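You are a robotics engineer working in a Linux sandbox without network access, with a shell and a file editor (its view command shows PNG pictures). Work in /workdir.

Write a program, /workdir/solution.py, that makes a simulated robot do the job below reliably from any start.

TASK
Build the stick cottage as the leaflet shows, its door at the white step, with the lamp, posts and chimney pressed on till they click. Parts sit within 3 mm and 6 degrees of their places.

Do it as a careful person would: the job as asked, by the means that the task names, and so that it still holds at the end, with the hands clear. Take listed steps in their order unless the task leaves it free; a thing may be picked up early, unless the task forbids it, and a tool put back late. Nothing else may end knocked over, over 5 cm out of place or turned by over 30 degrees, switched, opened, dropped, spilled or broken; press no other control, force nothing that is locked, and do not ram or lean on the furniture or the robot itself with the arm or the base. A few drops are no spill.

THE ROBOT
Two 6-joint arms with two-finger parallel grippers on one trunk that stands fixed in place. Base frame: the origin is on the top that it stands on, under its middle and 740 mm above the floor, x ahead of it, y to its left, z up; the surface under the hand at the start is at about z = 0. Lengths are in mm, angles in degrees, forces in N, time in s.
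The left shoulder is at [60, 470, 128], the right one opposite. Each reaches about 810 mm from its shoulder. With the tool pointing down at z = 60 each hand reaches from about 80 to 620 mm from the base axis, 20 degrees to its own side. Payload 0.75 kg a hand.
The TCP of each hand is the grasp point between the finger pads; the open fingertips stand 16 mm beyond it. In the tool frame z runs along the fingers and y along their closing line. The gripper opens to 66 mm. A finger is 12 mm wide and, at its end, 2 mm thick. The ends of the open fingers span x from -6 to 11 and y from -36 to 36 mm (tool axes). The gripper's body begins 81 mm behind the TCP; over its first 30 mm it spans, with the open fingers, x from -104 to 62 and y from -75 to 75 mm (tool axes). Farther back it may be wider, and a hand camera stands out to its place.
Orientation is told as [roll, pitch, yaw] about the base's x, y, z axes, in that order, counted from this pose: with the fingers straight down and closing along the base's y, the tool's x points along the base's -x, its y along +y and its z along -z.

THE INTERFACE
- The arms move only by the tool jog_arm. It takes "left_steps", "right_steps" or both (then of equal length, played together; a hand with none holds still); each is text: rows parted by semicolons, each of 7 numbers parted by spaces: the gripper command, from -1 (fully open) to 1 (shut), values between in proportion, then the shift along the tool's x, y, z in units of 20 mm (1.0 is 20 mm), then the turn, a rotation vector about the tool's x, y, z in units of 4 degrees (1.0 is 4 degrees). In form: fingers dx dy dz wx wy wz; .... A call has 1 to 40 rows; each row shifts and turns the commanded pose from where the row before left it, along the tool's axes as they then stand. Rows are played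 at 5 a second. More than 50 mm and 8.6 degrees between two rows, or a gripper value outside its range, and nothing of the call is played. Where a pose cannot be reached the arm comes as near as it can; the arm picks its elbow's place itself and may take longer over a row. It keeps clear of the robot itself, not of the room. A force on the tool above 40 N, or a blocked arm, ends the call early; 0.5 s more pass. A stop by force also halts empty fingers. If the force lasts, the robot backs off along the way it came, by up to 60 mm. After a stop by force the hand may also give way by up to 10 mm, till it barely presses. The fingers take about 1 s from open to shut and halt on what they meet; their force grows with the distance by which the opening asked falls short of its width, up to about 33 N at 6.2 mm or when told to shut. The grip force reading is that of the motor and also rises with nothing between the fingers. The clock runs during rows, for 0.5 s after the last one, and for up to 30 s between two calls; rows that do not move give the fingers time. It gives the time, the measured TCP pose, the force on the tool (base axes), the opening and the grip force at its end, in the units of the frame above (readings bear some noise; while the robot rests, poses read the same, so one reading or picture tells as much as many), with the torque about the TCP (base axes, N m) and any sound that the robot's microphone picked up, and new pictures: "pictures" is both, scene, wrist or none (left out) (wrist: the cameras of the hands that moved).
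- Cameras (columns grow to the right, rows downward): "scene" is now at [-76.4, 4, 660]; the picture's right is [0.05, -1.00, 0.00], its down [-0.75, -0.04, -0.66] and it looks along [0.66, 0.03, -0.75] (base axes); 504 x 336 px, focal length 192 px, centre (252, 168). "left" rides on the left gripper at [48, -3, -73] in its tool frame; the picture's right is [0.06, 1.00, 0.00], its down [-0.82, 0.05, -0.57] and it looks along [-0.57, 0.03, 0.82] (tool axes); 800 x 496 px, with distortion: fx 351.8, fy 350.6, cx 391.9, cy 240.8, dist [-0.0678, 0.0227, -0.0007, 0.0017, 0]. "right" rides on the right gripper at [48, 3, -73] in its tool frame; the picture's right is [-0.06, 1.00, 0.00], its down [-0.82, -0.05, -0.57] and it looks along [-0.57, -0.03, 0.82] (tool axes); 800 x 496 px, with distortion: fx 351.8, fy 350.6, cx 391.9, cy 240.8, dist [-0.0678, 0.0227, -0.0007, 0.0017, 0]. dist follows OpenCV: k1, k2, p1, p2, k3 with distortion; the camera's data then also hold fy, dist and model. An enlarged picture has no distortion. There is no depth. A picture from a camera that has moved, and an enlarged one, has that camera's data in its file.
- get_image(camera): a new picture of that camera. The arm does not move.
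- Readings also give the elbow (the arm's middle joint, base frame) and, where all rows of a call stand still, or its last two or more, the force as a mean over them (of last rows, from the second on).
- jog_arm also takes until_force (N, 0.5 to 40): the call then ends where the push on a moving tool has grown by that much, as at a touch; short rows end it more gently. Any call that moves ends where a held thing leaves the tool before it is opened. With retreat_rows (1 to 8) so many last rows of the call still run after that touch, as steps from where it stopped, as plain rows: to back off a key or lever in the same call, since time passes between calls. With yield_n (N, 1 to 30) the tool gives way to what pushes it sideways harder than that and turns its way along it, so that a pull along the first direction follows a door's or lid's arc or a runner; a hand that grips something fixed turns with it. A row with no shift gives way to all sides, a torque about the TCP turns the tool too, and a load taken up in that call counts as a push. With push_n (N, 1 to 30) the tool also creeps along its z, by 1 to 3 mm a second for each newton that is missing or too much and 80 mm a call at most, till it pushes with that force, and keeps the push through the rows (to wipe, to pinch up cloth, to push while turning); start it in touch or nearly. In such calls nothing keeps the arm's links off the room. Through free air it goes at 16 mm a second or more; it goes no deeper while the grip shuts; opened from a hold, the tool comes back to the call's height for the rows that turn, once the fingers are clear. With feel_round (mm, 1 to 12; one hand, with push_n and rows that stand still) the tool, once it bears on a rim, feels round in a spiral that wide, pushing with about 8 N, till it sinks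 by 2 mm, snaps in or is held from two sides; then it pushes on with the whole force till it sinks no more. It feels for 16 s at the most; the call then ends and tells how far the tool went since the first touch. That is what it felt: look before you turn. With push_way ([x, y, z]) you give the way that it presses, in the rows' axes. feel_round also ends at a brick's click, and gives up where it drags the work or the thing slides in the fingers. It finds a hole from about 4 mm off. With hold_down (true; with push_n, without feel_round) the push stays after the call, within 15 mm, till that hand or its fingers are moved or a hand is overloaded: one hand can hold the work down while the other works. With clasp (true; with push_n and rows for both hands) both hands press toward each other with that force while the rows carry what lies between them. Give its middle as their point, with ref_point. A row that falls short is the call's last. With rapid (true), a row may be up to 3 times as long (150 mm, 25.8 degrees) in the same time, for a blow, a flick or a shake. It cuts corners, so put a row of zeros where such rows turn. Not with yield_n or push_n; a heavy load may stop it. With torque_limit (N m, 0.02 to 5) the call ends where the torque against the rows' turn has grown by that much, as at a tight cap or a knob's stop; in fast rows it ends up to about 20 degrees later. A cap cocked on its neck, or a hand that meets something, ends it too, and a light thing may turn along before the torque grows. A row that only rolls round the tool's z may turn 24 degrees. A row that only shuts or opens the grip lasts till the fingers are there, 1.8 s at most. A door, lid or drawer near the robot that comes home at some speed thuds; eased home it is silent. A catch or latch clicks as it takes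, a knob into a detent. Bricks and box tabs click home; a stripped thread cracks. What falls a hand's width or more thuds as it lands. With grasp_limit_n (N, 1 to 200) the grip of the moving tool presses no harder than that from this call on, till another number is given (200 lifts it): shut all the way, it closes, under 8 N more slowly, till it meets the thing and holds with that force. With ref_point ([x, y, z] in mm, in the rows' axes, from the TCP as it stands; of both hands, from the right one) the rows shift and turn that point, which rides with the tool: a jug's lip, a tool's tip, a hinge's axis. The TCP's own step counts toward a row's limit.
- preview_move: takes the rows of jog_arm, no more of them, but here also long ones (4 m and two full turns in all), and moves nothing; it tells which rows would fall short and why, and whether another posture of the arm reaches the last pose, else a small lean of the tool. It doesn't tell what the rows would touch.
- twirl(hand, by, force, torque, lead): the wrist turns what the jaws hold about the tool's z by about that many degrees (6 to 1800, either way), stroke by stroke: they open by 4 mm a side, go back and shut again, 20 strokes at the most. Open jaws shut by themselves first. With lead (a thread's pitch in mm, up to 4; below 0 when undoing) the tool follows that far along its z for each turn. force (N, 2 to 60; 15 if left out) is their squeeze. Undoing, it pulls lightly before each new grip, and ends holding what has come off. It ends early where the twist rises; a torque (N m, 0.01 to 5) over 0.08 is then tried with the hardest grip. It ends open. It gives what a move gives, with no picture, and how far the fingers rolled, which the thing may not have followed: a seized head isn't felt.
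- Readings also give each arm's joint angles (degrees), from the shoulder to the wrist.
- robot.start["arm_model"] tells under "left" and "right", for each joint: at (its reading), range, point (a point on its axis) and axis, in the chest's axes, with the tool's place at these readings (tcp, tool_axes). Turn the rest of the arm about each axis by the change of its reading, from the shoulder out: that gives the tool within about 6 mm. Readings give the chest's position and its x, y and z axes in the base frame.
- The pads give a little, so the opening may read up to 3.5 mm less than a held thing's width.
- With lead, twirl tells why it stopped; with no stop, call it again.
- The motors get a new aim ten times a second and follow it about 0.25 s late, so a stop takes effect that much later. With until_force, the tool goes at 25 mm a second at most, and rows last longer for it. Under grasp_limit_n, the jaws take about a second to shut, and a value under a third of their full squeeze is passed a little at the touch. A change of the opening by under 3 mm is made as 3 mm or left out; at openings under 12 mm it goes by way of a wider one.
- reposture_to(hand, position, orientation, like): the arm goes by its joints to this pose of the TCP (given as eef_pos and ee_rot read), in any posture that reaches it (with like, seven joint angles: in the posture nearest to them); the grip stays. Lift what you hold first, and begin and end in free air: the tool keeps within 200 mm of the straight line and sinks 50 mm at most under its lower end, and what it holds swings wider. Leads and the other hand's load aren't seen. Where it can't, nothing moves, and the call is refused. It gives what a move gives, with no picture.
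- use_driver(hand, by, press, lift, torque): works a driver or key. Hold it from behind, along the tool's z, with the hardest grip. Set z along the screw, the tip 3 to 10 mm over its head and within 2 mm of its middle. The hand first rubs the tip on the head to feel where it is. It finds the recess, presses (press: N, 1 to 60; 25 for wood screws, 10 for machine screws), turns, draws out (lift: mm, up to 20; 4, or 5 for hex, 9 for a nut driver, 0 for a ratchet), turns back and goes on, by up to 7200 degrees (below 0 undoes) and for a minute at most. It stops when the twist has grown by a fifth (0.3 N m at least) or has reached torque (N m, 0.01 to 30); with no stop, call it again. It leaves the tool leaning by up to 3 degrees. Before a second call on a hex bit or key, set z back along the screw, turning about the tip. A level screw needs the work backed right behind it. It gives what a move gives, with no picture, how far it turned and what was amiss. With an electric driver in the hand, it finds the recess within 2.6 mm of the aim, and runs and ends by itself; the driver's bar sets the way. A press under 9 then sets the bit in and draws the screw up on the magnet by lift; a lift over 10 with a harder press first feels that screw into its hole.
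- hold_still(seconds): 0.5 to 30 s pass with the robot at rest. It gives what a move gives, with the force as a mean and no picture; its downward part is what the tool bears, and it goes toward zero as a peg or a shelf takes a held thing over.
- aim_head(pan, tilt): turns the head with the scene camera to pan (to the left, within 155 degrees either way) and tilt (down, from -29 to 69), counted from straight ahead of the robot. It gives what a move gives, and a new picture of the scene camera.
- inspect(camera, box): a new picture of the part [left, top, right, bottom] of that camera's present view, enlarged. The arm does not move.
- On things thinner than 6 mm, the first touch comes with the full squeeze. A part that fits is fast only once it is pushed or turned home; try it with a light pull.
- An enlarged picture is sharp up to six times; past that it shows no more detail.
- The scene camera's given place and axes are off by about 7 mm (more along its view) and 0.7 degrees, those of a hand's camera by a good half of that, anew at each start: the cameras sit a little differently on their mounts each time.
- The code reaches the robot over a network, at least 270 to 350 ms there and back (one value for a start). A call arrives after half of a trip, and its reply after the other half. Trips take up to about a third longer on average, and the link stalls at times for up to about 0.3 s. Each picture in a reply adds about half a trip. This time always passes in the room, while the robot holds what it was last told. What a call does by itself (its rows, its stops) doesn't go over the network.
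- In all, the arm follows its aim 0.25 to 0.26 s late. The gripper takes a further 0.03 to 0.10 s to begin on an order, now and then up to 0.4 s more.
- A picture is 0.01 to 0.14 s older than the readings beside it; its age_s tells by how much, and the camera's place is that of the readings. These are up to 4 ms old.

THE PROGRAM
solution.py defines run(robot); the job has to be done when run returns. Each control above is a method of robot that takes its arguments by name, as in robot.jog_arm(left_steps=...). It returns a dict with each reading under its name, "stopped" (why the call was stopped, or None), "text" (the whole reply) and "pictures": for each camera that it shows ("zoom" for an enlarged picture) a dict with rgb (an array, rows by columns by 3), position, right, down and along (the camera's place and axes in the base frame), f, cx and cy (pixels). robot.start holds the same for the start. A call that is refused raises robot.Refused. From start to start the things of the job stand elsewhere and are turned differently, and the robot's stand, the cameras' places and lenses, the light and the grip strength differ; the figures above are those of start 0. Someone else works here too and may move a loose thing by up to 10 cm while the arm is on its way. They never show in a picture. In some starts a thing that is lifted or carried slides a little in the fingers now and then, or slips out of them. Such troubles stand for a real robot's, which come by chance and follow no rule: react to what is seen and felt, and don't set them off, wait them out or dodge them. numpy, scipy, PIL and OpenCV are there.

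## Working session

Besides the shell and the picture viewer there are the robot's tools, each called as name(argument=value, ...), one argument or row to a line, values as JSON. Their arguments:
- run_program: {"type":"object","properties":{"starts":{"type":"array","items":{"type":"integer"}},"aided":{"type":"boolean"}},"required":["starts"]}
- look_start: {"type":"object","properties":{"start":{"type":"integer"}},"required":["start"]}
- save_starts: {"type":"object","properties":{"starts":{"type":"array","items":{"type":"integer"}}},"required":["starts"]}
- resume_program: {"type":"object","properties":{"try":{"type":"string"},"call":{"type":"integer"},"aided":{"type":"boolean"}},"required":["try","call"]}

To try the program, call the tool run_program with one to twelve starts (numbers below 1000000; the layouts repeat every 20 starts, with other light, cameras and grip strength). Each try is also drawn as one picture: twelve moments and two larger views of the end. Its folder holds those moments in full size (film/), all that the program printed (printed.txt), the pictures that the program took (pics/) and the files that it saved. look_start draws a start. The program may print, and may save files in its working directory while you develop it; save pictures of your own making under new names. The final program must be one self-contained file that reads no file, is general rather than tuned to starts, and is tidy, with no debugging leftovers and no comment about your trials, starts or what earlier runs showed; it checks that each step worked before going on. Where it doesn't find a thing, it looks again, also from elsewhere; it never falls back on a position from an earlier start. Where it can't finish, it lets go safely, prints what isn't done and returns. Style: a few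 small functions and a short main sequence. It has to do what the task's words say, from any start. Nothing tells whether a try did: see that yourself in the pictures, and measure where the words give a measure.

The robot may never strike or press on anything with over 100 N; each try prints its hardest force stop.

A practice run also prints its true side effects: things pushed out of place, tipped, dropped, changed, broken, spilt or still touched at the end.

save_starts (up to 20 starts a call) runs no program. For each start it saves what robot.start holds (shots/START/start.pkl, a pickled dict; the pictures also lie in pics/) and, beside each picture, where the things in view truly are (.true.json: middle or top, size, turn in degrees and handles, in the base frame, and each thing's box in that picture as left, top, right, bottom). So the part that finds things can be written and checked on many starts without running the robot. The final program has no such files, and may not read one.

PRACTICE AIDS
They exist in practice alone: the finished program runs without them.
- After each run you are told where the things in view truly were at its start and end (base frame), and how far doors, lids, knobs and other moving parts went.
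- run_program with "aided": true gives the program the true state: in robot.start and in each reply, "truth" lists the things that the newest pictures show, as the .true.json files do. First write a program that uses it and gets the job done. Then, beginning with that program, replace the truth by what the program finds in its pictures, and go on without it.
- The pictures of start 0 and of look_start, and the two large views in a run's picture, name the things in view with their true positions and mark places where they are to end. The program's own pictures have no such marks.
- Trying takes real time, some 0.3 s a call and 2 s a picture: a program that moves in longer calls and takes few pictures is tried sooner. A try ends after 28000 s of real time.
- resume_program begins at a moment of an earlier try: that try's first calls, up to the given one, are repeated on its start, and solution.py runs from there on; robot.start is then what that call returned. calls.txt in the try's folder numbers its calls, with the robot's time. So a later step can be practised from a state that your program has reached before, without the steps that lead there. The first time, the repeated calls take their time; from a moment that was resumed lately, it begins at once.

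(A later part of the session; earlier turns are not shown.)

run_program(
  starts=[8012,8013,8014,8015,8016,8017,8018,8019,914253,125361,236479,347581],
)

```text
start 8012: the program ran to its end; ended at 734 s after 371 calls; force stops 0; side effects: none; picture: runs/079_start8012/film.png
truly, at the start (base frame, mm): cottage plot middle [367.0, 64.0, 29.0], turned -89.0 degrees; plain wall middle [422.0, 371.0, 54.0], turned 1.0 degrees; window wall middle [306.0, 308.0, 54.0], turned 1.0 degrees; window wall middle [437.0, -249.0, 54.0], turned 1.0 degrees; door wall middle [320.0, -252.0, 54.0], turned 1.0 degrees; cottage roof middle [417.0, -129.0, 50.0], turned -89.0 degrees; battery puck lamp middle [281.0, -88.0, 32.0], turned -89.0 degrees; grooved post middle [319.0, 188.0, 59.0], turned -89.0 degrees; grooved post middle [409.0, 191.0, 59.0], turned -89.0 degrees; grooved post middle [318.0, 243.0, 59.0], turned -89.0 degrees; grooved post middle [408.0, 246.0, 59.0], turned -89.0 degrees; chimney stack middle [283.0, -173.0, 34.0], turned -89.0 degrees; blue craft board middle [367.0, 64.0, 16.0], turned -89.0 degrees; stick cottage leaflet middle [646.0, 58.0, 133.0], turned -89.0 degrees
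truly, at the end (base frame, mm): cottage plot middle [366.0, 68.0, 29.0], turned -87.0 degrees; plain wall middle [411.0, 69.0, 68.0], turned -87.0 degrees; window wall middle [364.0, 112.0, 68.0], turned 3.0 degrees; window wall middle [368.0, 23.0, 68.0], turned 3.0 degrees; door wall middle [321.0, 66.0, 68.0], turned 93.0 degrees; cottage roof middle [366.0, 68.0, 125.0], turned -88.0 degrees; battery puck lamp middle [366.0, 68.0, 46.0], turned -87.0 degrees; grooved post middle [323.0, 21.0, 63.0], turned -87.0 degrees; grooved post middle [413.0, 25.0, 63.0], turned -86.0 degrees; grooved post middle [319.0, 111.0, 63.0], turned -87.0 degrees; grooved post middle [409.0, 115.0, 63.0], turned -89.0 degrees; chimney stack middle [367.0, 37.0, 160.0], turned -88.0 degrees; blue craft board middle [367.0, 64.0, 16.0], turned -89.0 degrees; stick cottage leaflet middle [646.0, 58.0, 133.0], turned -89.0 degrees

start 8013: the program ran to its end; ended at 750 s after 373 calls; force stops 0; side effects: none; picture: runs/079_start8013/film.png
truly, at the start (base frame, mm): cottage plot middle [364.0, 80.0, 29.0], turned -90.0 degrees; plain wall middle [426.0, 385.0, 54.0], turned 0.0 degrees; window wall middle [309.0, 325.0, 54.0], turned 0.0 degrees; window wall middle [426.0, -235.0, 54.0], turned 0.0 degrees; door wall middle [309.0, -235.0, 54.0], turned 0.0 degrees; cottage roof middle [409.0, -115.0, 50.0], turned -90.0 degrees; battery puck lamp middle [274.0, -70.0, 32.0], turned -90.0 degrees; grooved post middle [319.0, 205.0, 59.0], turned -90.0 degrees; grooved post middle [409.0, 205.0, 59.0], turned -90.0 degrees; grooved post middle [319.0, 260.0, 59.0], turned -90.0 degrees; grooved post middle [409.0, 260.0, 59.0], turned -90.0 degrees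; chimney stack middle [274.0, -155.0, 34.0], turned -90.0 degrees; blue craft board middle [364.0, 80.0, 16.0], turned -90.0 degrees; stick cottage leaflet middle [646.0, 179.0, 133.0], turned -89.0 degrees
truly, at the end (base frame, mm): cottage plot middle [362.0, 84.0, 29.0], turned -89.0 degrees; plain wall middle [406.0, 86.0, 68.0], turned 91.0 degrees; window wall middle [361.0, 130.0, 68.0], turned 1.0 degrees; window wall middle [362.0, 40.0, 68.0], turned 1.0 degrees; door wall middle [316.0, 83.0, 68.0], turned 91.0 degrees; cottage roof middle [361.0, 85.0, 125.0], turned -89.0 degrees; battery puck lamp middle [362.0, 84.0, 46.0], turned -88.0 degrees; grooved post middle [317.0, 39.0, 63.0], turned -89.0 degrees; grooved post middle [407.0, 40.0, 63.0], turned -89.0 degrees; grooved post middle [316.0, 129.0, 63.0], turned -89.0 degrees; grooved post middle [406.0, 130.0, 63.0], turned -90.0 degrees; chimney stack middle [362.0, 54.0, 160.0], turned -89.0 degrees; blue craft board middle [364.0, 80.0, 16.0], turned -90.0 degrees; stick cottage leaflet middle [646.0, 179.0, 133.0], turned -89.0 degrees

start 8014: the program ran to its end; ended at 885 s after 404 calls; force stops 0; side effects: none; picture: runs/079_start8014/film.png
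truly, at the start (base frame, mm): cottage plot middle [314.0, 30.0, 29.0], turned -90.0 degrees; plain wall middle [376.0, 335.0, 54.0], turned 0.0 degrees; window wall middle [259.0, 275.0, 54.0], turned 0.0 degrees; window wall middle [376.0, -285.0, 54.0], turned 0.0 degrees; door wall middle [259.0, -285.0, 54.0], turned 0.0 degrees; cottage roof middle [359.0, -165.0, 50.0], turned -90.0 degrees; battery puck lamp middle [224.0, -120.0, 32.0], turned -90.0 degrees; grooved post middle [269.0, 155.0, 59.0], turned -90.0 degrees; grooved post middle [359.0, 155.0, 59.0], turned -90.0 degrees; grooved post middle [269.0, 210.0, 59.0], turned -90.0 degrees; grooved post middle [359.0, 210.0, 59.0], turned -90.0 degrees; chimney stack middle [224.0, -205.0, 34.0], turned -90.0 degrees; blue craft board middle [314.0, 30.0, 16.0], turned -90.0 degrees; stick cottage leaflet middle [599.0, 37.0, 133.0], turned -90.0 degrees
truly, at the end (base frame, mm): cottage plot middle [310.0, 33.0, 29.0], turned -89.0 degrees; plain wall middle [355.0, 33.0, 68.0], turned 91.0 degrees; window wall middle [309.0, 78.0, 68.0], turned 0.0 degrees; window wall middle [310.0, -12.0, 68.0], turned 1.0 degrees; door wall middle [265.0, 32.0, 68.0], turned 91.0 degrees; cottage roof middle [309.0, 33.0, 125.0], turned -89.0 degrees; battery puck lamp middle [310.0, 33.0, 46.0], turned -90.0 degrees; grooved post middle [265.0, -13.0, 63.0], turned -89.0 degrees; grooved post middle [355.0, -12.0, 63.0], turned -89.0 degrees; grooved post middle [264.0, 77.0, 63.0], turned -89.0 degrees; grooved post middle [354.0, 78.0, 63.0], turned -90.0 degrees; chimney stack middle [310.0, 2.0, 160.0], turned -88.0 degrees; blue craft board middle [314.0, 30.0, 16.0], turned -90.0 degrees; stick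 cottage leaflet middle [599.0, 37.0, 133.0], turned -90.0 degrees

start 8015: the program ran to its end; ended at 801 s after 407 calls; force stops 0; side effects: none; picture: runs/079_start8015/film.png
truly, at the start (base frame, mm): cottage plot middle [214.0, -20.0, 29.0], turned -90.0 degrees; plain wall middle [276.0, 285.0, 54.0], turned 0.0 degrees; window wall middle [159.0, 225.0, 54.0], turned 0.0 degrees; window wall middle [276.0, -335.0, 54.0], turned 0.0 degrees; door wall middle [159.0, -335.0, 54.0], turned 0.0 degrees; cottage roof middle [259.0, -215.0, 50.0], turned -90.0 degrees; battery puck lamp middle [124.0, -170.0, 32.0], turned -90.0 degrees; grooved post middle [169.0, 105.0, 59.0], turned -90.0 degrees; grooved post middle [259.0, 105.0, 59.0], turned -90.0 degrees; grooved post middle [169.0, 160.0, 59.0], turned -90.0 degrees; grooved post middle [259.0, 160.0, 59.0], turned -90.0 degrees; chimney stack middle [124.0, -255.0, 34.0], turned -90.0 degrees; blue craft board middle [214.0, -20.0, 16.0], turned -90.0 degrees; stick cottage leaflet middle [490.0, -65.0, 133.0], turned -92.0 degrees
truly, at the end (base frame, mm): cottage plot middle [209.0, -15.0, 29.0], turned -90.0 degrees; plain wall middle [255.0, -15.0, 68.0], turned -90.0 degrees; window wall middle [208.0, 29.0, 68.0], turned 0.0 degrees; window wall middle [209.0, -60.0, 68.0], turned 0.0 degrees; door wall middle [164.0, -15.0, 68.0], turned 91.0 degrees; cottage roof middle [209.0, -15.0, 125.0], turned -90.0 degrees; battery puck lamp middle [209.0, -15.0, 46.0], turned -84.0 degrees; grooved post middle [165.0, -61.0, 63.0], turned -90.0 degrees; grooved post middle [255.0, -60.0, 63.0], turned -90.0 degrees; grooved post middle [164.0, 29.0, 63.0],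 turned -89.0 degrees; grooved post middle [254.0, 30.0, 63.0], turned -90.0 degrees; chimney stack middle [210.0, -46.0, 160.0], turned -89.0 degrees; blue craft board middle [214.0, -20.0, 16.0], turned -90.0 degrees; stick cottage leaflet middle [490.0, -65.0, 133.0], turned -92.0 degrees

start 8016: the program ran to its end; ended at 864 s after 404 calls; force stops 0; side effects: none; picture: runs/079_start8016/film.png
truly, at the start (base frame, mm): cottage plot middle [314.0, 30.0, 29.0], turned -90.0 degrees; plain wall middle [376.0, 335.0, 54.0], turned 0.0 degrees; window wall middle [259.0, 275.0, 54.0], turned 0.0 degrees; window wall middle [376.0, -285.0, 54.0], turned 0.0 degrees; door wall middle [259.0, -285.0, 54.0], turned 0.0 degrees; cottage roof middle [359.0, -165.0, 50.0], turned -90.0 degrees; battery puck lamp middle [224.0, -120.0, 32.0], turned -90.0 degrees; grooved post middle [269.0, 155.0, 59.0], turned -90.0 degrees; grooved post middle [359.0, 155.0, 59.0], turned -90.0 degrees; grooved post middle [269.0, 210.0, 59.0], turned -90.0 degrees; grooved post middle [359.0, 210.0, 59.0], turned -90.0 degrees; chimney stack middle [224.0, -205.0, 34.0], turned -90.0 degrees; blue craft board middle [314.0, 30.0, 16.0], turned -90.0 degrees; stick cottage leaflet middle [585.0, 10.0, 133.0], turned -90.0 degrees
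truly, at the end (base frame, mm): cottage plot middle [313.0, 30.0, 29.0], turned -90.0 degrees; plain wall middle [358.0, 30.0, 68.0], turned 90.0 degrees; window wall middle [313.0, 75.0, 68.0], turned 0.0 degrees; window wall middle [312.0, -15.0, 68.0], turned 0.0 degrees; door wall middle [267.0, 30.0, 68.0], turned 90.0 degrees; cottage roof middle [314.0, 30.0, 125.0], turned -90.0 degrees; battery puck lamp middle [313.0, 30.0, 46.0], turned -98.0 degrees; grooved post middle [268.0, -15.0, 63.0], turned -90.0 degrees; grooved post middle [358.0, -15.0, 63.0], turned -91.0 degrees; grooved post middle [268.0, 75.0, 63.0], turned -90.0 degrees; grooved post middle [358.0, 75.0, 63.0], turned -91.0 degrees; chimney stack middle [314.0, -1.0, 160.0], turned -90.0 degrees; blue craft board middle [314.0, 30.0, 16.0], turned -90.0 degrees; stick cottage leaflet middle [585.0, 10.0, 133.0], turned -90.0 degrees
Setback with the chimney: it is not where it was. Looking again.

start 8017: the program ran to its end; ended at 762 s after 379 calls; force stops 0; side effects: none; picture: runs/079_start8017/film.png
truly, at the start (base frame, mm): cottage plot middle [314.0, 30.0, 29.0], turned -90.0 degrees; plain wall middle [376.0, 335.0, 54.0], turned 0.0 degrees; window wall middle [259.0, 275.0, 54.0], turned 0.0 degrees; window wall middle [376.0, -285.0, 54.0], turned 0.0 degrees; door wall middle [259.0, -285.0, 54.0], turned 0.0 degrees; cottage roof middle [359.0, -165.0, 50.0], turned -90.0 degrees; battery puck lamp middle [224.0, -120.0, 32.0], turned -90.0 degrees; grooved post middle [269.0, 155.0, 59.0], turned -90.0 degrees; grooved post middle [359.0, 155.0, 59.0], turned -90.0 degrees; grooved post middle [269.0, 210.0, 59.0], turned -90.0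 degrees; grooved post middle [359.0, 210.0, 59.0], turned -90.0 degrees; chimney stack middle [224.0, -205.0, 34.0], turned -90.0 degrees; blue craft board middle [314.0, 30.0, 16.0], turned -90.0 degrees; stick cottage leaflet middle [590.0, 9.0, 133.0], turned -87.0 degrees
truly, at the end (base frame, mm): cottage plot middle [310.0, 36.0, 29.0], turned -89.0 degrees; plain wall middle [355.0, 37.0, 68.0], turned 91.0 degrees; window wall middle [309.0, 82.0, 68.0], turned 1.0 degrees; window wall middle [311.0, -9.0, 68.0], turned 1.0 degrees; door wall middle [265.0, 35.0, 68.0], turned 91.0 degrees; cottage roof middle [310.0, 37.0, 125.0], turned -89.0 degrees; battery puck lamp middle [310.0, 36.0, 46.0], turned -89.0 degrees; grooved post middle [266.0, -10.0, 63.0], turned -88.0 degrees; grooved post middle [356.0, -8.0, 63.0], turned -89.0 degrees; grooved post middle [264.0, 80.0, 63.0], turned -88.0 degrees; grooved post middle [354.0, 82.0, 63.0], turned -90.0 degrees; chimney stack middle [310.0, 6.0, 160.0], turned -89.0 degrees; blue craft board middle [314.0, 30.0, 16.0], turned -90.0 degrees; stick cottage leaflet middle [590.0, 9.0, 133.0], turned -87.0 degrees

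start 8018: the program ran to its end; ended at 763 s after 378 calls; force stops 0; side effects: none; picture: runs/079_start8018/film.png
truly, at the start (base frame, mm): cottage plot middle [364.0, -20.0, 29.0], turned -90.0 degrees; plain wall middle [426.0, 285.0, 54.0], turned 0.0 degrees; window wall middle [309.0, 225.0, 54.0], turned 0.0 degrees; window wall middle [426.0, -335.0, 54.0], turned 0.0 degrees; door wall middle [309.0, -335.0, 54.0], turned 0.0 degrees; cottage roof middle [409.0, -215.0, 50.0], turned -90.0 degrees; battery puck lamp middle [274.0, -170.0, 32.0], turned -90.0 degrees; grooved post middle [319.0, 105.0, 59.0], turned -90.0 degrees; grooved post middle [409.0, 105.0, 59.0], turned -90.0 degrees; grooved post middle [319.0, 160.0, 59.0], turned -90.0 degrees; grooved post middle [409.0, 160.0, 59.0], turned -90.0 degrees; chimney stack middle [274.0, -255.0, 34.0], turned -90.0 degrees; blue craft board middle [364.0, -20.0, 16.0], turned -90.0 degrees; stick cottage leaflet middle [630.0, -35.0, 133.0], turned -89.0 degrees
truly, at the end (base frame, mm): cottage plot middle [363.0, -18.0, 29.0], turned -90.0 degrees; plain wall middle [408.0, -17.0, 68.0], turned -90.0 degrees; window wall middle [363.0, 27.0, 68.0], turned 0.0 degrees; window wall middle [363.0, -63.0, 68.0], turned 0.0 degrees; door wall middle [318.0, -18.0, 68.0], turned 90.0 degrees; cottage roof middle [362.0, -19.0, 125.0], turned -90.0 degrees; battery puck lamp middle [363.0, -18.0, 46.0], turned -90.0 degrees; grooved post middle [318.0, -63.0, 63.0], turned -89.0 degrees; grooved post middle [408.0, -63.0, 63.0], turned -90.0 degrees; grooved post middle [318.0, 27.0, 63.0], turned -90.0 degrees; grooved post middle [408.0, 27.0, 63.0], turned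 -91.0 degrees; chimney stack middle [362.0, -50.0, 160.0], turned -90.0 degrees; blue craft board middle [364.0, -20.0, 16.0], turned -90.0 degrees; stick cottage leaflet middle [630.0, -35.0, 133.0], turned -89.0 degrees

start 8019: the program ran to its end; ended at 721 s after 373 calls; force stops 0; side effects: none; picture: runs/079_start8019/film.png
truly, at the start (base frame, mm): cottage plot middle [216.0, 39.0, 29.0], turned -89.0 degrees; plain wall middle [275.0, 345.0, 54.0], turned 1.0 degrees; window wall middle [158.0, 283.0, 54.0], turned 1.0 degrees; window wall middle [281.0, -275.0, 54.0], turned 1.0 degrees; door wall middle [164.0, -277.0, 54.0], turned 1.0 degrees; cottage roof middle [263.0, -156.0, 50.0], turned -89.0 degrees; battery puck lamp middle [127.0, -112.0, 32.0], turned -89.0 degrees; grooved post middle [169.0, 163.0, 59.0], turned -89.0 degrees; grooved post middle [259.0, 164.0, 59.0], turned -89.0 degrees; grooved post middle [169.0, 218.0, 59.0], turned -89.0 degrees; grooved post middle [259.0, 219.0, 59.0], turned -89.0 degrees; chimney stack middle [128.0, -197.0, 34.0], turned -89.0 degrees; blue craft board middle [216.0, 39.0, 16.0], turned -89.0 degrees; stick cottage leaflet middle [495.0, 14.0, 133.0], turned -88.0 degrees
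truly, at the end (base frame, mm): cottage plot middle [212.0, 42.0, 29.0], turned -88.0 degrees; plain wall middle [256.0, 43.0, 68.0], turned -88.0 degrees; window wall middle [210.0, 87.0, 68.0], turned 2.0 degrees; window wall middle [212.0, -3.0, 68.0], turned 2.0 degrees; door wall middle [167.0, 41.0, 68.0], turned 92.0 degrees; cottage roof middle [211.0, 41.0, 125.0], turned -88.0 degrees; battery puck lamp middle [212.0, 42.0, 46.0], turned -89.0 degrees; grooved post middle [168.0, -4.0, 63.0], turned -89.0 degrees; grooved post middle [258.0, -2.0, 63.0], turned -88.0 degrees; grooved post middle [165.0, 86.0, 63.0], turned -88.0 degrees; grooved post middle [255.0, 88.0, 63.0], turned -89.0 degrees; chimney stack middle [212.0, 10.0, 160.0], turned -88.0 degrees; blue craft board middle [216.0, 39.0, 16.0], turned -89.0 degrees; stick cottage leaflet middle [495.0, 14.0, 133.0], turned -88.0 degrees

start 914253: the program ran to its end; ended at 828 s after 398 calls; force stops 0; side effects: none; picture: runs/079_start914253/film.png
truly, at the start (base frame, mm): cottage plot middle [364.0, 80.0, 29.0], turned -90.0 degrees; plain wall middle [426.0, 385.0, 54.0], turned 0.0 degrees; window wall middle [309.0, 325.0, 54.0], turned 0.0 degrees; window wall middle [426.0, -235.0, 54.0], turned 0.0 degrees; door wall middle [309.0, -235.0, 54.0], turned 0.0 degrees; cottage roof middle [409.0, -115.0, 50.0], turned -90.0 degrees; battery puck lamp middle [274.0, -70.0, 32.0], turned -90.0 degrees; grooved post middle [319.0, 205.0, 59.0], turned -90.0 degrees; grooved post middle [409.0, 205.0, 59.0], turned -90.0 degrees; grooved post middle [319.0, 260.0, 59.0], turned -90.0 degrees; grooved post middle [409.0, 260.0, 59.0], turned -90.0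 degrees; chimney stack middle [274.0, -155.0, 34.0], turned -90.0 degrees; blue craft board middle [364.0, 80.0, 16.0], turned -90.0 degrees; stick cottage leaflet middle [647.0, 178.0, 133.0], turned -89.0 degrees
truly, at the end (base frame, mm): cottage plot middle [363.0, 82.0, 29.0], turned -91.0 degrees; plain wall middle [408.0, 81.0, 68.0], turned 89.0 degrees; window wall middle [363.0, 127.0, 68.0], turned -1.0 degrees; window wall middle [363.0, 37.0, 68.0], turned -1.0 degrees; door wall middle [317.0, 83.0, 68.0], turned 89.0 degrees; cottage roof middle [363.0, 81.0, 125.0], turned -91.0 degrees; battery puck lamp middle [363.0, 82.0, 46.0], turned -90.0 degrees; grooved post middle [317.0, 38.0, 63.0], turned -90.0 degrees; grooved post middle [407.0, 37.0, 63.0], turned -91.0 degrees; grooved post middle [318.0, 128.0, 63.0], turned -90.0 degrees; grooved post middle [408.0, 127.0, 63.0], turned -90.0 degrees; chimney stack middle [362.0, 50.0, 160.0], turned -90.0 degrees; blue craft board middle [364.0, 80.0, 16.0], turned -90.0 degrees; stick cottage leaflet middle [647.0, 178.0, 133.0], turned -89.0 degrees

start 125361: the program ran to its end; ended at 886 s after 433 calls; force stops 0; side effects: none; picture: runs/079_start125361/film.png
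truly, at the start (base frame, mm): cottage plot middle [315.0, 52.0, 29.0], turned -90.0 degrees; plain wall middle [376.0, 357.0, 54.0], turned 0.0 degrees; window wall middle [259.0, 297.0, 54.0], turned 0.0 degrees; window wall middle [379.0, -263.0, 54.0], turned 0.0 degrees; door wall middle [262.0, -263.0, 54.0], turned 0.0 degrees; cottage roof middle [361.0, -143.0, 50.0], turned -90.0 degrees; battery puck lamp middle [226.0, -99.0, 32.0], turned -90.0 degrees; grooved post middle [269.0, 177.0, 59.0], turned -90.0 degrees; grooved post middle [359.0, 177.0, 59.0], turned -90.0 degrees; grooved post middle [269.0, 232.0, 59.0], turned -90.0 degrees; grooved post middle [359.0, 232.0, 59.0], turned -90.0 degrees; chimney stack middle [226.0, -184.0, 34.0], turned -90.0 degrees; blue craft board middle [315.0, 52.0, 16.0], turned -90.0 degrees; stick cottage leaflet middle [587.0, -18.0, 133.0], turned -90.0 degrees
truly, at the end (base frame, mm): cottage plot middle [313.0, 56.0, 29.0], turned -90.0 degrees; plain wall middle [359.0, 56.0, 68.0], turned 90.0 degrees; window wall middle [314.0, 101.0, 68.0], turned 1.0 degrees; window wall middle [314.0, 11.0, 68.0], turned 0.0 degrees; door wall middle [268.0, 55.0, 68.0], turned 90.0 degrees; cottage roof middle [313.0, 55.0, 125.0], turned -90.0 degrees; battery puck lamp middle [313.0, 56.0, 46.0], turned -90.0 degrees; grooved post middle [269.0, 11.0, 63.0], turned -89.0 degrees; grooved post middle [359.0, 11.0, 63.0], turned -90.0 degrees; grooved post middle [268.0, 100.0, 63.0], turned -90.0 degrees; grooved post middle [358.0, 101.0, 63.0], turned -91.0 degrees; chimney stack middle [313.0, 24.0, 160.0], turned -89.0 degrees; blue craft board middle [315.0, 52.0, 16.0], turned -90.0 degrees; stick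 cottage leaflet middle [587.0, -18.0, 133.0], turned -90.0 degrees

start 236479: the program ran to its end; ended at 672 s after 354 calls; force stops 0; side effects: none; picture: runs/079_start236479/film.png
truly, at the start (base frame, mm): cottage plot middle [216.0, 39.0, 29.0], turned -89.0 degrees; plain wall middle [275.0, 345.0, 54.0], turned 1.0 degrees; window wall middle [158.0, 283.0, 54.0], turned 1.0 degrees; window wall middle [281.0, -275.0, 54.0], turned 1.0 degrees; door wall middle [164.0, -277.0, 54.0], turned 1.0 degrees; cottage roof middle [263.0, -156.0, 50.0], turned -89.0 degrees; battery puck lamp middle [127.0, -112.0, 32.0], turned -89.0 degrees; grooved post middle [169.0, 163.0, 59.0], turned -89.0 degrees; grooved post middle [259.0, 164.0, 59.0], turned -89.0 degrees; grooved post middle [169.0, 218.0, 59.0], turned -89.0 degrees; grooved post middle [259.0, 219.0, 59.0], turned -89.0 degrees; chimney stack middle [128.0, -197.0, 34.0], turned -89.0 degrees; stick cottage leaflet middle [495.0, 14.0, 133.0], turned -88.0 degrees; blue craft board middle [216.0, 39.0, 16.0], turned -89.0 degrees
truly, at the end (base frame, mm): cottage plot middle [214.0, 45.0, 29.0], turned -89.0 degrees; plain wall middle [259.0, 45.0, 68.0], turned -88.0 degrees; window wall middle [213.0, 89.0, 68.0], turned 1.0 degrees; window wall middle [215.0, 0.0, 68.0], turned 1.0 degrees; door wall middle [169.0, 44.0, 68.0], turned 92.0 degrees; cottage roof middle [213.0, 43.0, 125.0], turned -88.0 degrees; battery puck lamp middle [214.0, 45.0, 46.0], turned -89.0 degrees; grooved post middle [170.0, -2.0, 63.0], turned -88.0 degrees; grooved post middle [260.0, 1.0, 63.0], turned -89.0 degrees; grooved post middle [168.0, 88.0, 63.0], turned -88.0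 degrees; grooved post middle [258.0, 91.0, 63.0], turned -89.0 degrees; chimney stack middle [214.0, 12.0, 160.0], turned -88.0 degrees; blue craft board middle [216.0, 39.0, 16.0], turned -89.0 degrees; stick cottage leaflet middle [495.0, 14.0, 133.0], turned -88.0 degrees

start 347581: the program ran to its end; ended at 802 s after 385 calls; force stops 0; side effects: none; picture: runs/079_start347581/film.png
truly, at the start (base frame, mm): cottage plot middle [315.0, 52.0, 29.0], turned -90.0 degrees; plain wall middle [376.0, 357.0, 54.0], turned 0.0 degrees; window wall middle [259.0, 297.0, 54.0], turned 0.0 degrees; window wall middle [379.0, -263.0, 54.0], turned 0.0 degrees; door wall middle [262.0, -263.0, 54.0], turned 0.0 degrees; cottage roof middle [361.0, -143.0, 50.0], turned -90.0 degrees; battery puck lamp middle [226.0, -99.0, 32.0], turned -90.0 degrees; grooved post middle [269.0, 177.0, 59.0], turned -90.0 degrees; grooved post middle [359.0, 177.0, 59.0], turned -90.0 degrees; grooved post middle [269.0, 232.0, 59.0], turned -90.0 degrees; grooved post middle [359.0, 232.0, 59.0], turned -90.0 degrees; chimney stack middle [226.0, -184.0, 34.0], turned -90.0 degrees; blue craft board middle [315.0, 52.0, 16.0], turned -90.0 degrees; stick cottage leaflet middle [587.0, -18.0, 133.0], turned -90.0 degrees
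truly, at the end (base frame, mm): cottage plot middle [315.0, 53.0, 29.0], turned -90.0 degrees; plain wall middle [360.0, 54.0, 68.0], turned 90.0 degrees; window wall middle [315.0, 98.0, 68.0], turned 0.0 degrees; window wall middle [315.0, 9.0, 68.0], turned 0.0 degrees; door wall middle [269.0, 54.0, 68.0], turned 90.0 degrees; cottage roof middle [314.0, 53.0, 125.0], turned -90.0 degrees; battery puck lamp middle [315.0, 53.0, 46.0], turned -89.0 degrees; grooved post middle [270.0, 9.0, 63.0], turned -90.0 degrees; grooved post middle [360.0, 8.0, 63.0], turned -91.0 degrees; grooved post middle [270.0, 99.0, 63.0], turned -90.0 degrees; grooved post middle [360.0, 98.0, 63.0], turned -91.0 degrees; chimney stack middle [314.0, 22.0, 160.0], turned -91.0 degrees; blue craft board middle [315.0, 52.0, 16.0], turned -90.0 degrees; stick cottage leaflet middle [587.0, -18.0, 133.0], turned -90.0 degrees
```

```bash
cd /workdir && ls runs/079_start8012 && head -c 1200 runs/079_start8012/calls.txt && echo ... && for d in runs/079_*; do echo "$d clicks: $(grep -ci click $d/calls.txt) thuds: $(grep -ci thud $d/calls.txt) printed: $(cat $d/printed.txt | head -c 300)"; done; ls *.py dev | head -60
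```

```text
calls.txt
film
film.png
pics
printed.txt
solution.py
1 2.5 s get_image
2 3.4 s get_image
3 9.4 s jog_arm
4 10.9 s jog_arm
5 11.3 s get_image
6 17.4 s jog_arm
7 18.8 s jog_arm
8 19.2 s get_image
9 20.0 s inspect
10 26.1 s jog_arm
11 29.5 s jog_arm
12 29.9 s get_image
13 34.4 s jog_arm
14 36.6 s jog_arm
15 37.0 s get_image
16 39.3 s jog_arm
17 39.6 s get_image
18 42.0 s jog_arm
19 45.8 s jog_arm
20 46.2 s get_image
21 46.8 s inspect
22 47.3 s inspect
23 52.0 s jog_arm
24 56.1 s jog_arm
25 60.2 s jog_arm
26 60.6 s get_image
27 61.4 s inspect
28 61.9 s inspect
29 64.4 s jog_arm
30 64.7 s get_image
31 65.3 s inspect
32 65.9 s inspect
33 68.9 s jog_arm
34 71.6 s jog_arm
35 74.2 s jog_arm
36 75.9 s jog_arm
37 78.4 s jog_arm
38 78.7 s get_image
39 79.3 s inspect
40 79.9 s inspect
41 84.5 s jog_arm
42 86.2 s jog_arm
43 86.5 s get_image
44 89.0 s jog_arm
45 94.6 s jog_arm
46 95.0 s get_image
47 99.6 s jog_arm
48 103.6 s jog_arm
49 107.7 s jog_arm
50 110.2 s jog_arm
51 110.6 s get_image
52 112.9 s jog_arm
53 113.3 s get_image
54 115.6 s jog_arm
55 119.4 s jog_arm
56 119.7 s get_image
57 120.3 s inspect
58 120.8 s inspect
59 126.2 s jog_arm
60 130.2 s jog_arm
61 130.6 s get_image
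62 131.1 s inspect
63 131.7 s inspect
64 135.0 s jog_arm
65 136.7 ...
runs/079_start125361 clicks: 0 thuds: 0 printed: 
runs/079_start236479 clicks: 0 thuds: 0 printed: 
runs/079_start347581 clicks: 0 thuds: 0 printed: 
runs/079_start8012 clicks: 0 thuds: 0 printed: 
runs/079_start8013 clicks: 0 thuds: 0 printed: 
runs/079_start8014 clicks: 0 thuds: 0 printed: 
runs/079_start8015 clicks: 0 thuds: 0 printed: 
runs/079_start8016 clicks: 0 thuds: 0 printed: Setback with the chimney: it is not where it was. Looking again.
runs/079_start8017 clicks: 0 thuds: 0 printed: 
runs/079_start8018 clicks: 0 thuds: 0 printed: 
runs/079_start8019 clicks: 0 thuds: 0 printed: 
runs/079_start914253 clicks: 0 thuds: 0 printed: 
solution.py

dev:
arm0.py
base0.py
calib.py
dbg.py
e1.py
e2.py
e3.py
e4.py
e5.py
e6.py
e_lib.py
exp_servo.py
fr.py
fr2.py
fr3.py
geo.py
hooks.py
kin0.py
lib0.py
load.py
lp.py
mont.py
n.py
off.py
p1_geometry.py
p2_shapes.py
p3_vision.py
p4_hand.py
p5_site.py
p6_job.py
pic.py
plot.py
pp.py
pp0.py
r1.py
r2.py
tf.py
v1.py
vis0.py
x1.py
x2.py
x3.py
x_test2.py
xlift.py
xpop.py
```

View /workdir/runs/079_start8016/film.png

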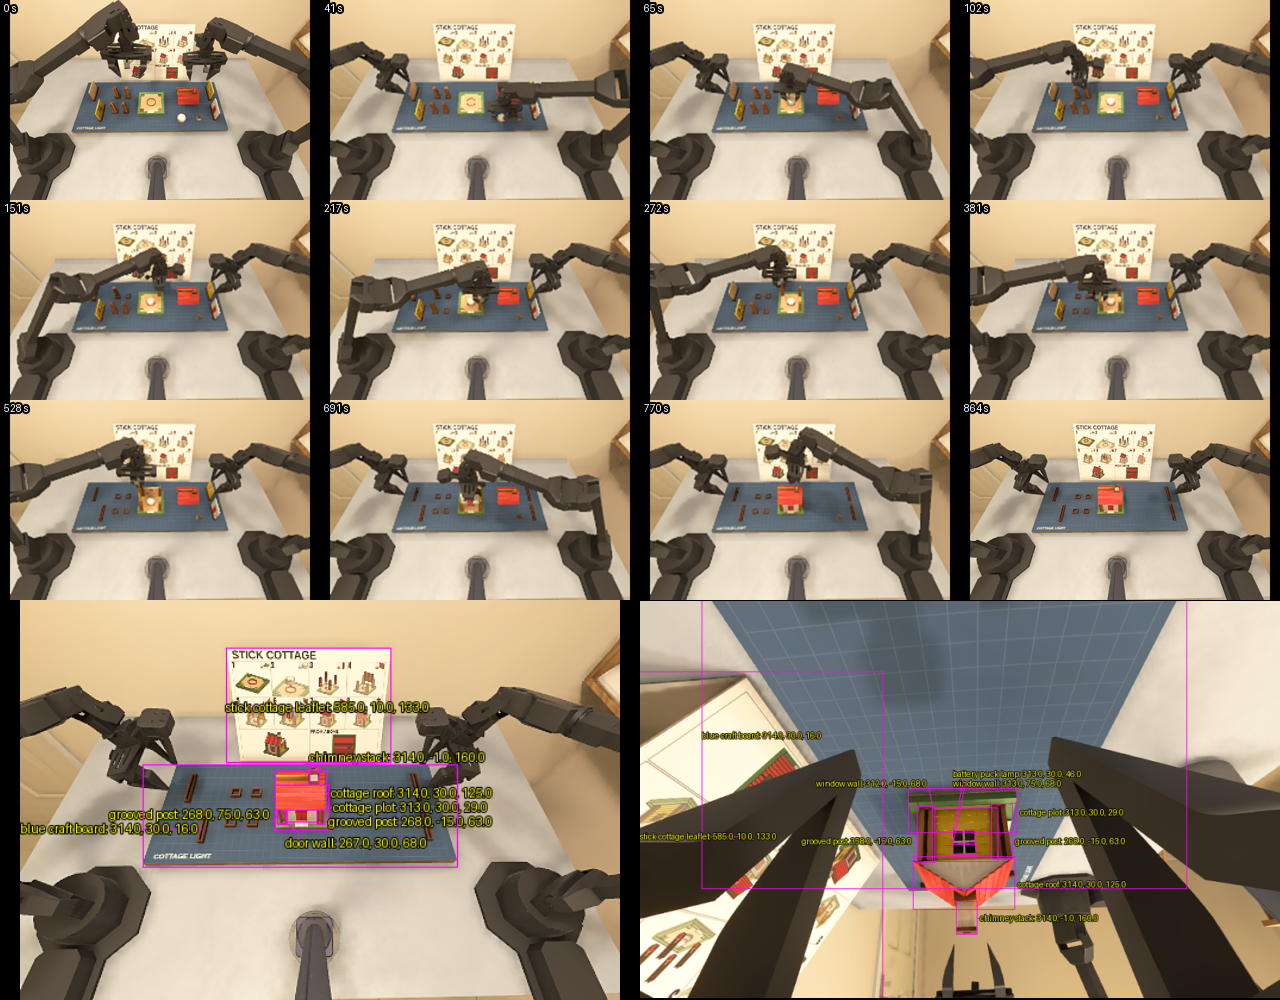

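```bash
cd /workdir && grep -n -i "click\|print(" solution.py | head -60; echo; sed -n '/^def run/,$p' solution.py
```

```text
669:    the seat has surely caught it, and if it clicks."""
671:    def __init__(self, shape, point, width, reach, same, depth, caught, clicks=False, across=0):
672:        self.shape, self.width, self.depth, self.caught, self.clicks = shape, width, depth, caught, clicks
699:    lamp = Kind(LAMP, (0, 0, 12.5), 40, 5, same=30, depth=5, caught=8, clicks=True)
700:    post = Kind(POST, (0, 0, 64), 16, 8, same=90, depth=10, caught=6.5, clicks=True)
704:    stack = Kind(CHIMNEY, (0, 0, 18), 18, 8, same=90, depth=9, caught=7, clicks=True)
769:    def clicks(self):
770:        """How many clicks have taken and not let go again."""
867:        self.due += part.kind.clicks
980:        limit = np.array([1, 1, 3, 1.3, 1.3, 1.3]) * (0.6 + 0.03 * attempt) * (1.4 if part.kind.clicks else 1)
1020:def send_home(site, hand, part, clicks):
1021:    """Takes the part from the mouth of its seat to the bottom, pressing harder till so many clicks hold."""
1024:    for force in (5, 15, 18, 21, 24, 27, 27) * part.kind.clicks:
1025:        if site.clicks < clicks and norm(off_by(hand, part)[:3]) < 12:
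1032:    """Carries the held part to its place, seats it and lets go. One that clicks has to be heard."""
1034:    snaps, clicks = site.robot.snaps, site.clicks + 1
1038:        if part.kind.clicks and site.robot.snaps > snaps or is_caught(site, hand, part):
1039:            send_home(site, hand, part, clicks)
1040:        if site.robot.snaps > snaps if part.kind.clicks else off_by(hand, part)[2] < min(part.kind.caught, 7):
1053:    if part.kind.clicks or share > 0.4 and norm(miss[:3]) < 3.5 and norm(miss[3:]) < 5:
1093:            print(f"Setback with the {part.name}: {setback}. Looking again.")
1117:    """A post has popped loose: presses the posts down, those near the last part first, till no click is missing.
1128:        if site.clicks < site.due and post not in site.todo:
1151:            if site.clicks < site.due:
1154:        print(f"Stopped: {trouble}. Not built in:", ", ".join(part.name for part in site.todo) or "nothing")
1155:    if site.clicks < site.due:
1156:        print(f"Only {site.clicks} of the {site.due} parts that were pressed on are heard to hold.")

def run(robot):
    site = Site(robot)
    try:
        site.survey()
        for part in list(site.todo):
            build_in(site, part)
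            if site.clicks < site.due:
                refasten(site, part)
    except (Trouble, robot.Refused) as trouble:
        print(f"Stopped: {trouble}. Not built in:", ", ".join(part.name for part in site.todo) or "nothing")
    if site.clicks < site.due:
        print(f"Only {site.clicks} of the {site.due} parts that were pressed on are heard to hold.")
    for hand in site.hands.values():
        with suppress(Trouble, robot.Refused):
            clear_away(site, hand)
```

```bash
cd /workdir && cat > /tmp/meas.py <<'E'
import numpy as np
# order: plot, plain, winL, winR, door, roof, lamp, 4 posts, chimney   (x y z yaw)
D={
8012:"366 68 29 -87;411 69 68 -87;364 112 68 3;368 23 68 3;321 66 68 93;366 68 125 -88;366 68 46 -87;323 21 63 -87;413 25 63 -86;319 111 63 -87;409 115 63 -89;367 37 160 -88",
8013:"362 84 29 -89;406 86 68 91;361 130 68 1;362 40 68 1;316 83 68 91;361 85 125 -89;362 84 46 -88;317 39 63 -89;407 40 63 -89;316 129 63 -89;406 130 63 -90;362 54 160 -89",
8014:"310 33 29 -89;355 33 68 91;309 78 68 0;310 -12 68 1;265 32 68 91;309 33 125 -89;310 33 46 -90;265 -13 63 -89;355 -12 63 -89;264 77 63 -89;354 78 63 -90;310 2 160 -88",
8015:"209 -15 29 -90;255 -15 68 -90;208 29 68 0;209 -60 68 0;164 -15 68 91;209 -15 125 -90;209 -15 46 -84;165 -61 63 -90;255 -60 63 -90;164 29 63 -89;254 30 63 -90;210 -46 160 -89",
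8016:"313 30 29 -90;358 30 68 90;313 75 68 0;312 -15 68 0;267 30 68 90;314 30 125 -90;313 30 46 -98;268 -15 63 -90;358 -15 63 -91;268 75 63 -90;358 75 63 -91;314 -1 160 -90",
8017:"310 36 29 -89;355 37 68 91;309 82 68 1;311 -9 68 1;265 35 68 91;310 37 125 -89;310 36 46 -89;266 -10 63 -88;356 -8 63 -89;264 80 63 -88;354 82 63 -90;310 6 160 -89",
8018:"363 -18 29 -90;408 -17 68 -90;363 27 68 0;363 -63 68 0;318 -18 68 90;362 -19 125 -90;363 -18 46 -90;318 -63 63 -89;408 -63 63 -90;318 27 63 -90;408 27 63 -91;362 -50 160 -90",
8019:"212 42 29 -88;256 43 68 -88;210 87 68 2;212 -3 68 2;167 41 68 92;211 41 125 -88;212 42 46 -89;168 -4 63 -89;258 -2 63 -88;165 86 63 -88;255 88 63 -89;212 10 160 -88",
914253:"363 82 29 -91;408 81 68 89;363 127 68 -1;363 37 68 -1;317 83 68 89;363 81 125 -91;363 82 46 -90;317 38 63 -90;407 37 63 -91;318 128 63 -90;408 127 63 -90;362 50 160 -90",
125361:"313 56 29 -90;359 56 68 90;314 101 68 1;314 11 68 0;268 55 68 90;313 55 125 -90;313 56 46 -90;269 11 63 -89;359 11 63 -90;268 100 63 -90;358 101 63 -91;313 24 160 -89",
236479:"214 45 29 -89;259 45 68 -88;213 89 68 1;215 0 68 1;169 44 68 92;213 43 125 -88;214 45 46 -89;170 -2 63 -88;260 1 63 -89;168 88 63 -88;258 91 63 -89;214 12 160 -88",
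347581:"315 53 29 -90;360 54 68 90;315 98 68 0;315 9 68 0;269 54 68 90;314 53 125 -90;315 53 46 -89;270 9 63 -90;360 8 63 -91;270 99 63 -90;360 98 63 -91;314 22 160 -91"}
N="plain winL winR door roof lamp p1 p2 p3 p4 chimney".split()
W=np.array([[45,0,68],[0,45,68],[0,-45,68],[-45,0,68],[0,0,125],[0,0,46],[-45,-45,63],[45,-45,63],[-45,45,63],[45,45,63],[0,-31,160]],float)
for s,t in D.items():
    a=np.array([[float(v) for v in r.split()] for r in t.split(';')]);p=a[0];th=np.radians(p[3]+90)
    R=np.array([[np.cos(th),-np.sin(th)],[np.sin(th),np.cos(th)]])
    w=W.copy();w[:,:2]=W[:,:2]@R.T+p[:2]
    e=np.linalg.norm(a[1:,:3]-w,axis=1);y=np.abs((a[1:,3]-p[3]+45)%90-45)
    yl=y[5];y[5]=0
    print(s,"worst %.1f mm (%s), worst turn %d deg, round lamp spin %d deg"%(e.max(),N[e.argmax()],y.max(),yl))
E
python3 /tmp/meas.py; md5sum solution.py runs/079_start8012/solution.py; grep -n "open(\|import \|truth\|pickle" solution.py
```

```text
8012 worst 1.4 mm (plain), worst turn 2 deg, round lamp spin 0 deg
8013 worst 1.6 mm (plain), worst turn 1 deg, round lamp spin 1 deg
8014 worst 1.1 mm (p2), worst turn 1 deg, round lamp spin 1 deg
8015 worst 1.4 mm (winL), worst turn 1 deg, round lamp spin 6 deg
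8016 worst 1.0 mm (winR), worst turn 1 deg, round lamp spin 8 deg
8017 worst 1.1 mm (chimney), worst turn 1 deg, round lamp spin 0 deg
8018 worst 1.4 mm (roof), worst turn 1 deg, round lamp spin 0 deg
8019 worst 1.6 mm (winR), worst turn 1 deg, round lamp spin 1 deg
914253 worst 1.1 mm (p4), worst turn 1 deg, round lamp spin 1 deg
125361 worst 1.0 mm (plain), worst turn 1 deg, round lamp spin 0 deg
236479 worst 2.2 mm (roof), worst turn 1 deg, round lamp spin 0 deg
347581 worst 1.4 mm (door), worst turn 1 deg, round lamp spin 1 deg
431e633fbda99ec59635e9e21c161634  solution.py
431e633fbda99ec59635e9e21c161634  runs/079_start8012/solution.py
7:from contextlib import suppress
8:from functools import cache
9:from itertools import product
11:import cv2
12:import numpy as np
13:from numpy.linalg import inv, norm
14:from scipy.signal import fftconvolve
15:from scipy.spatial import ConvexHull
16:from scipy.spatial.transform import Rotation
```

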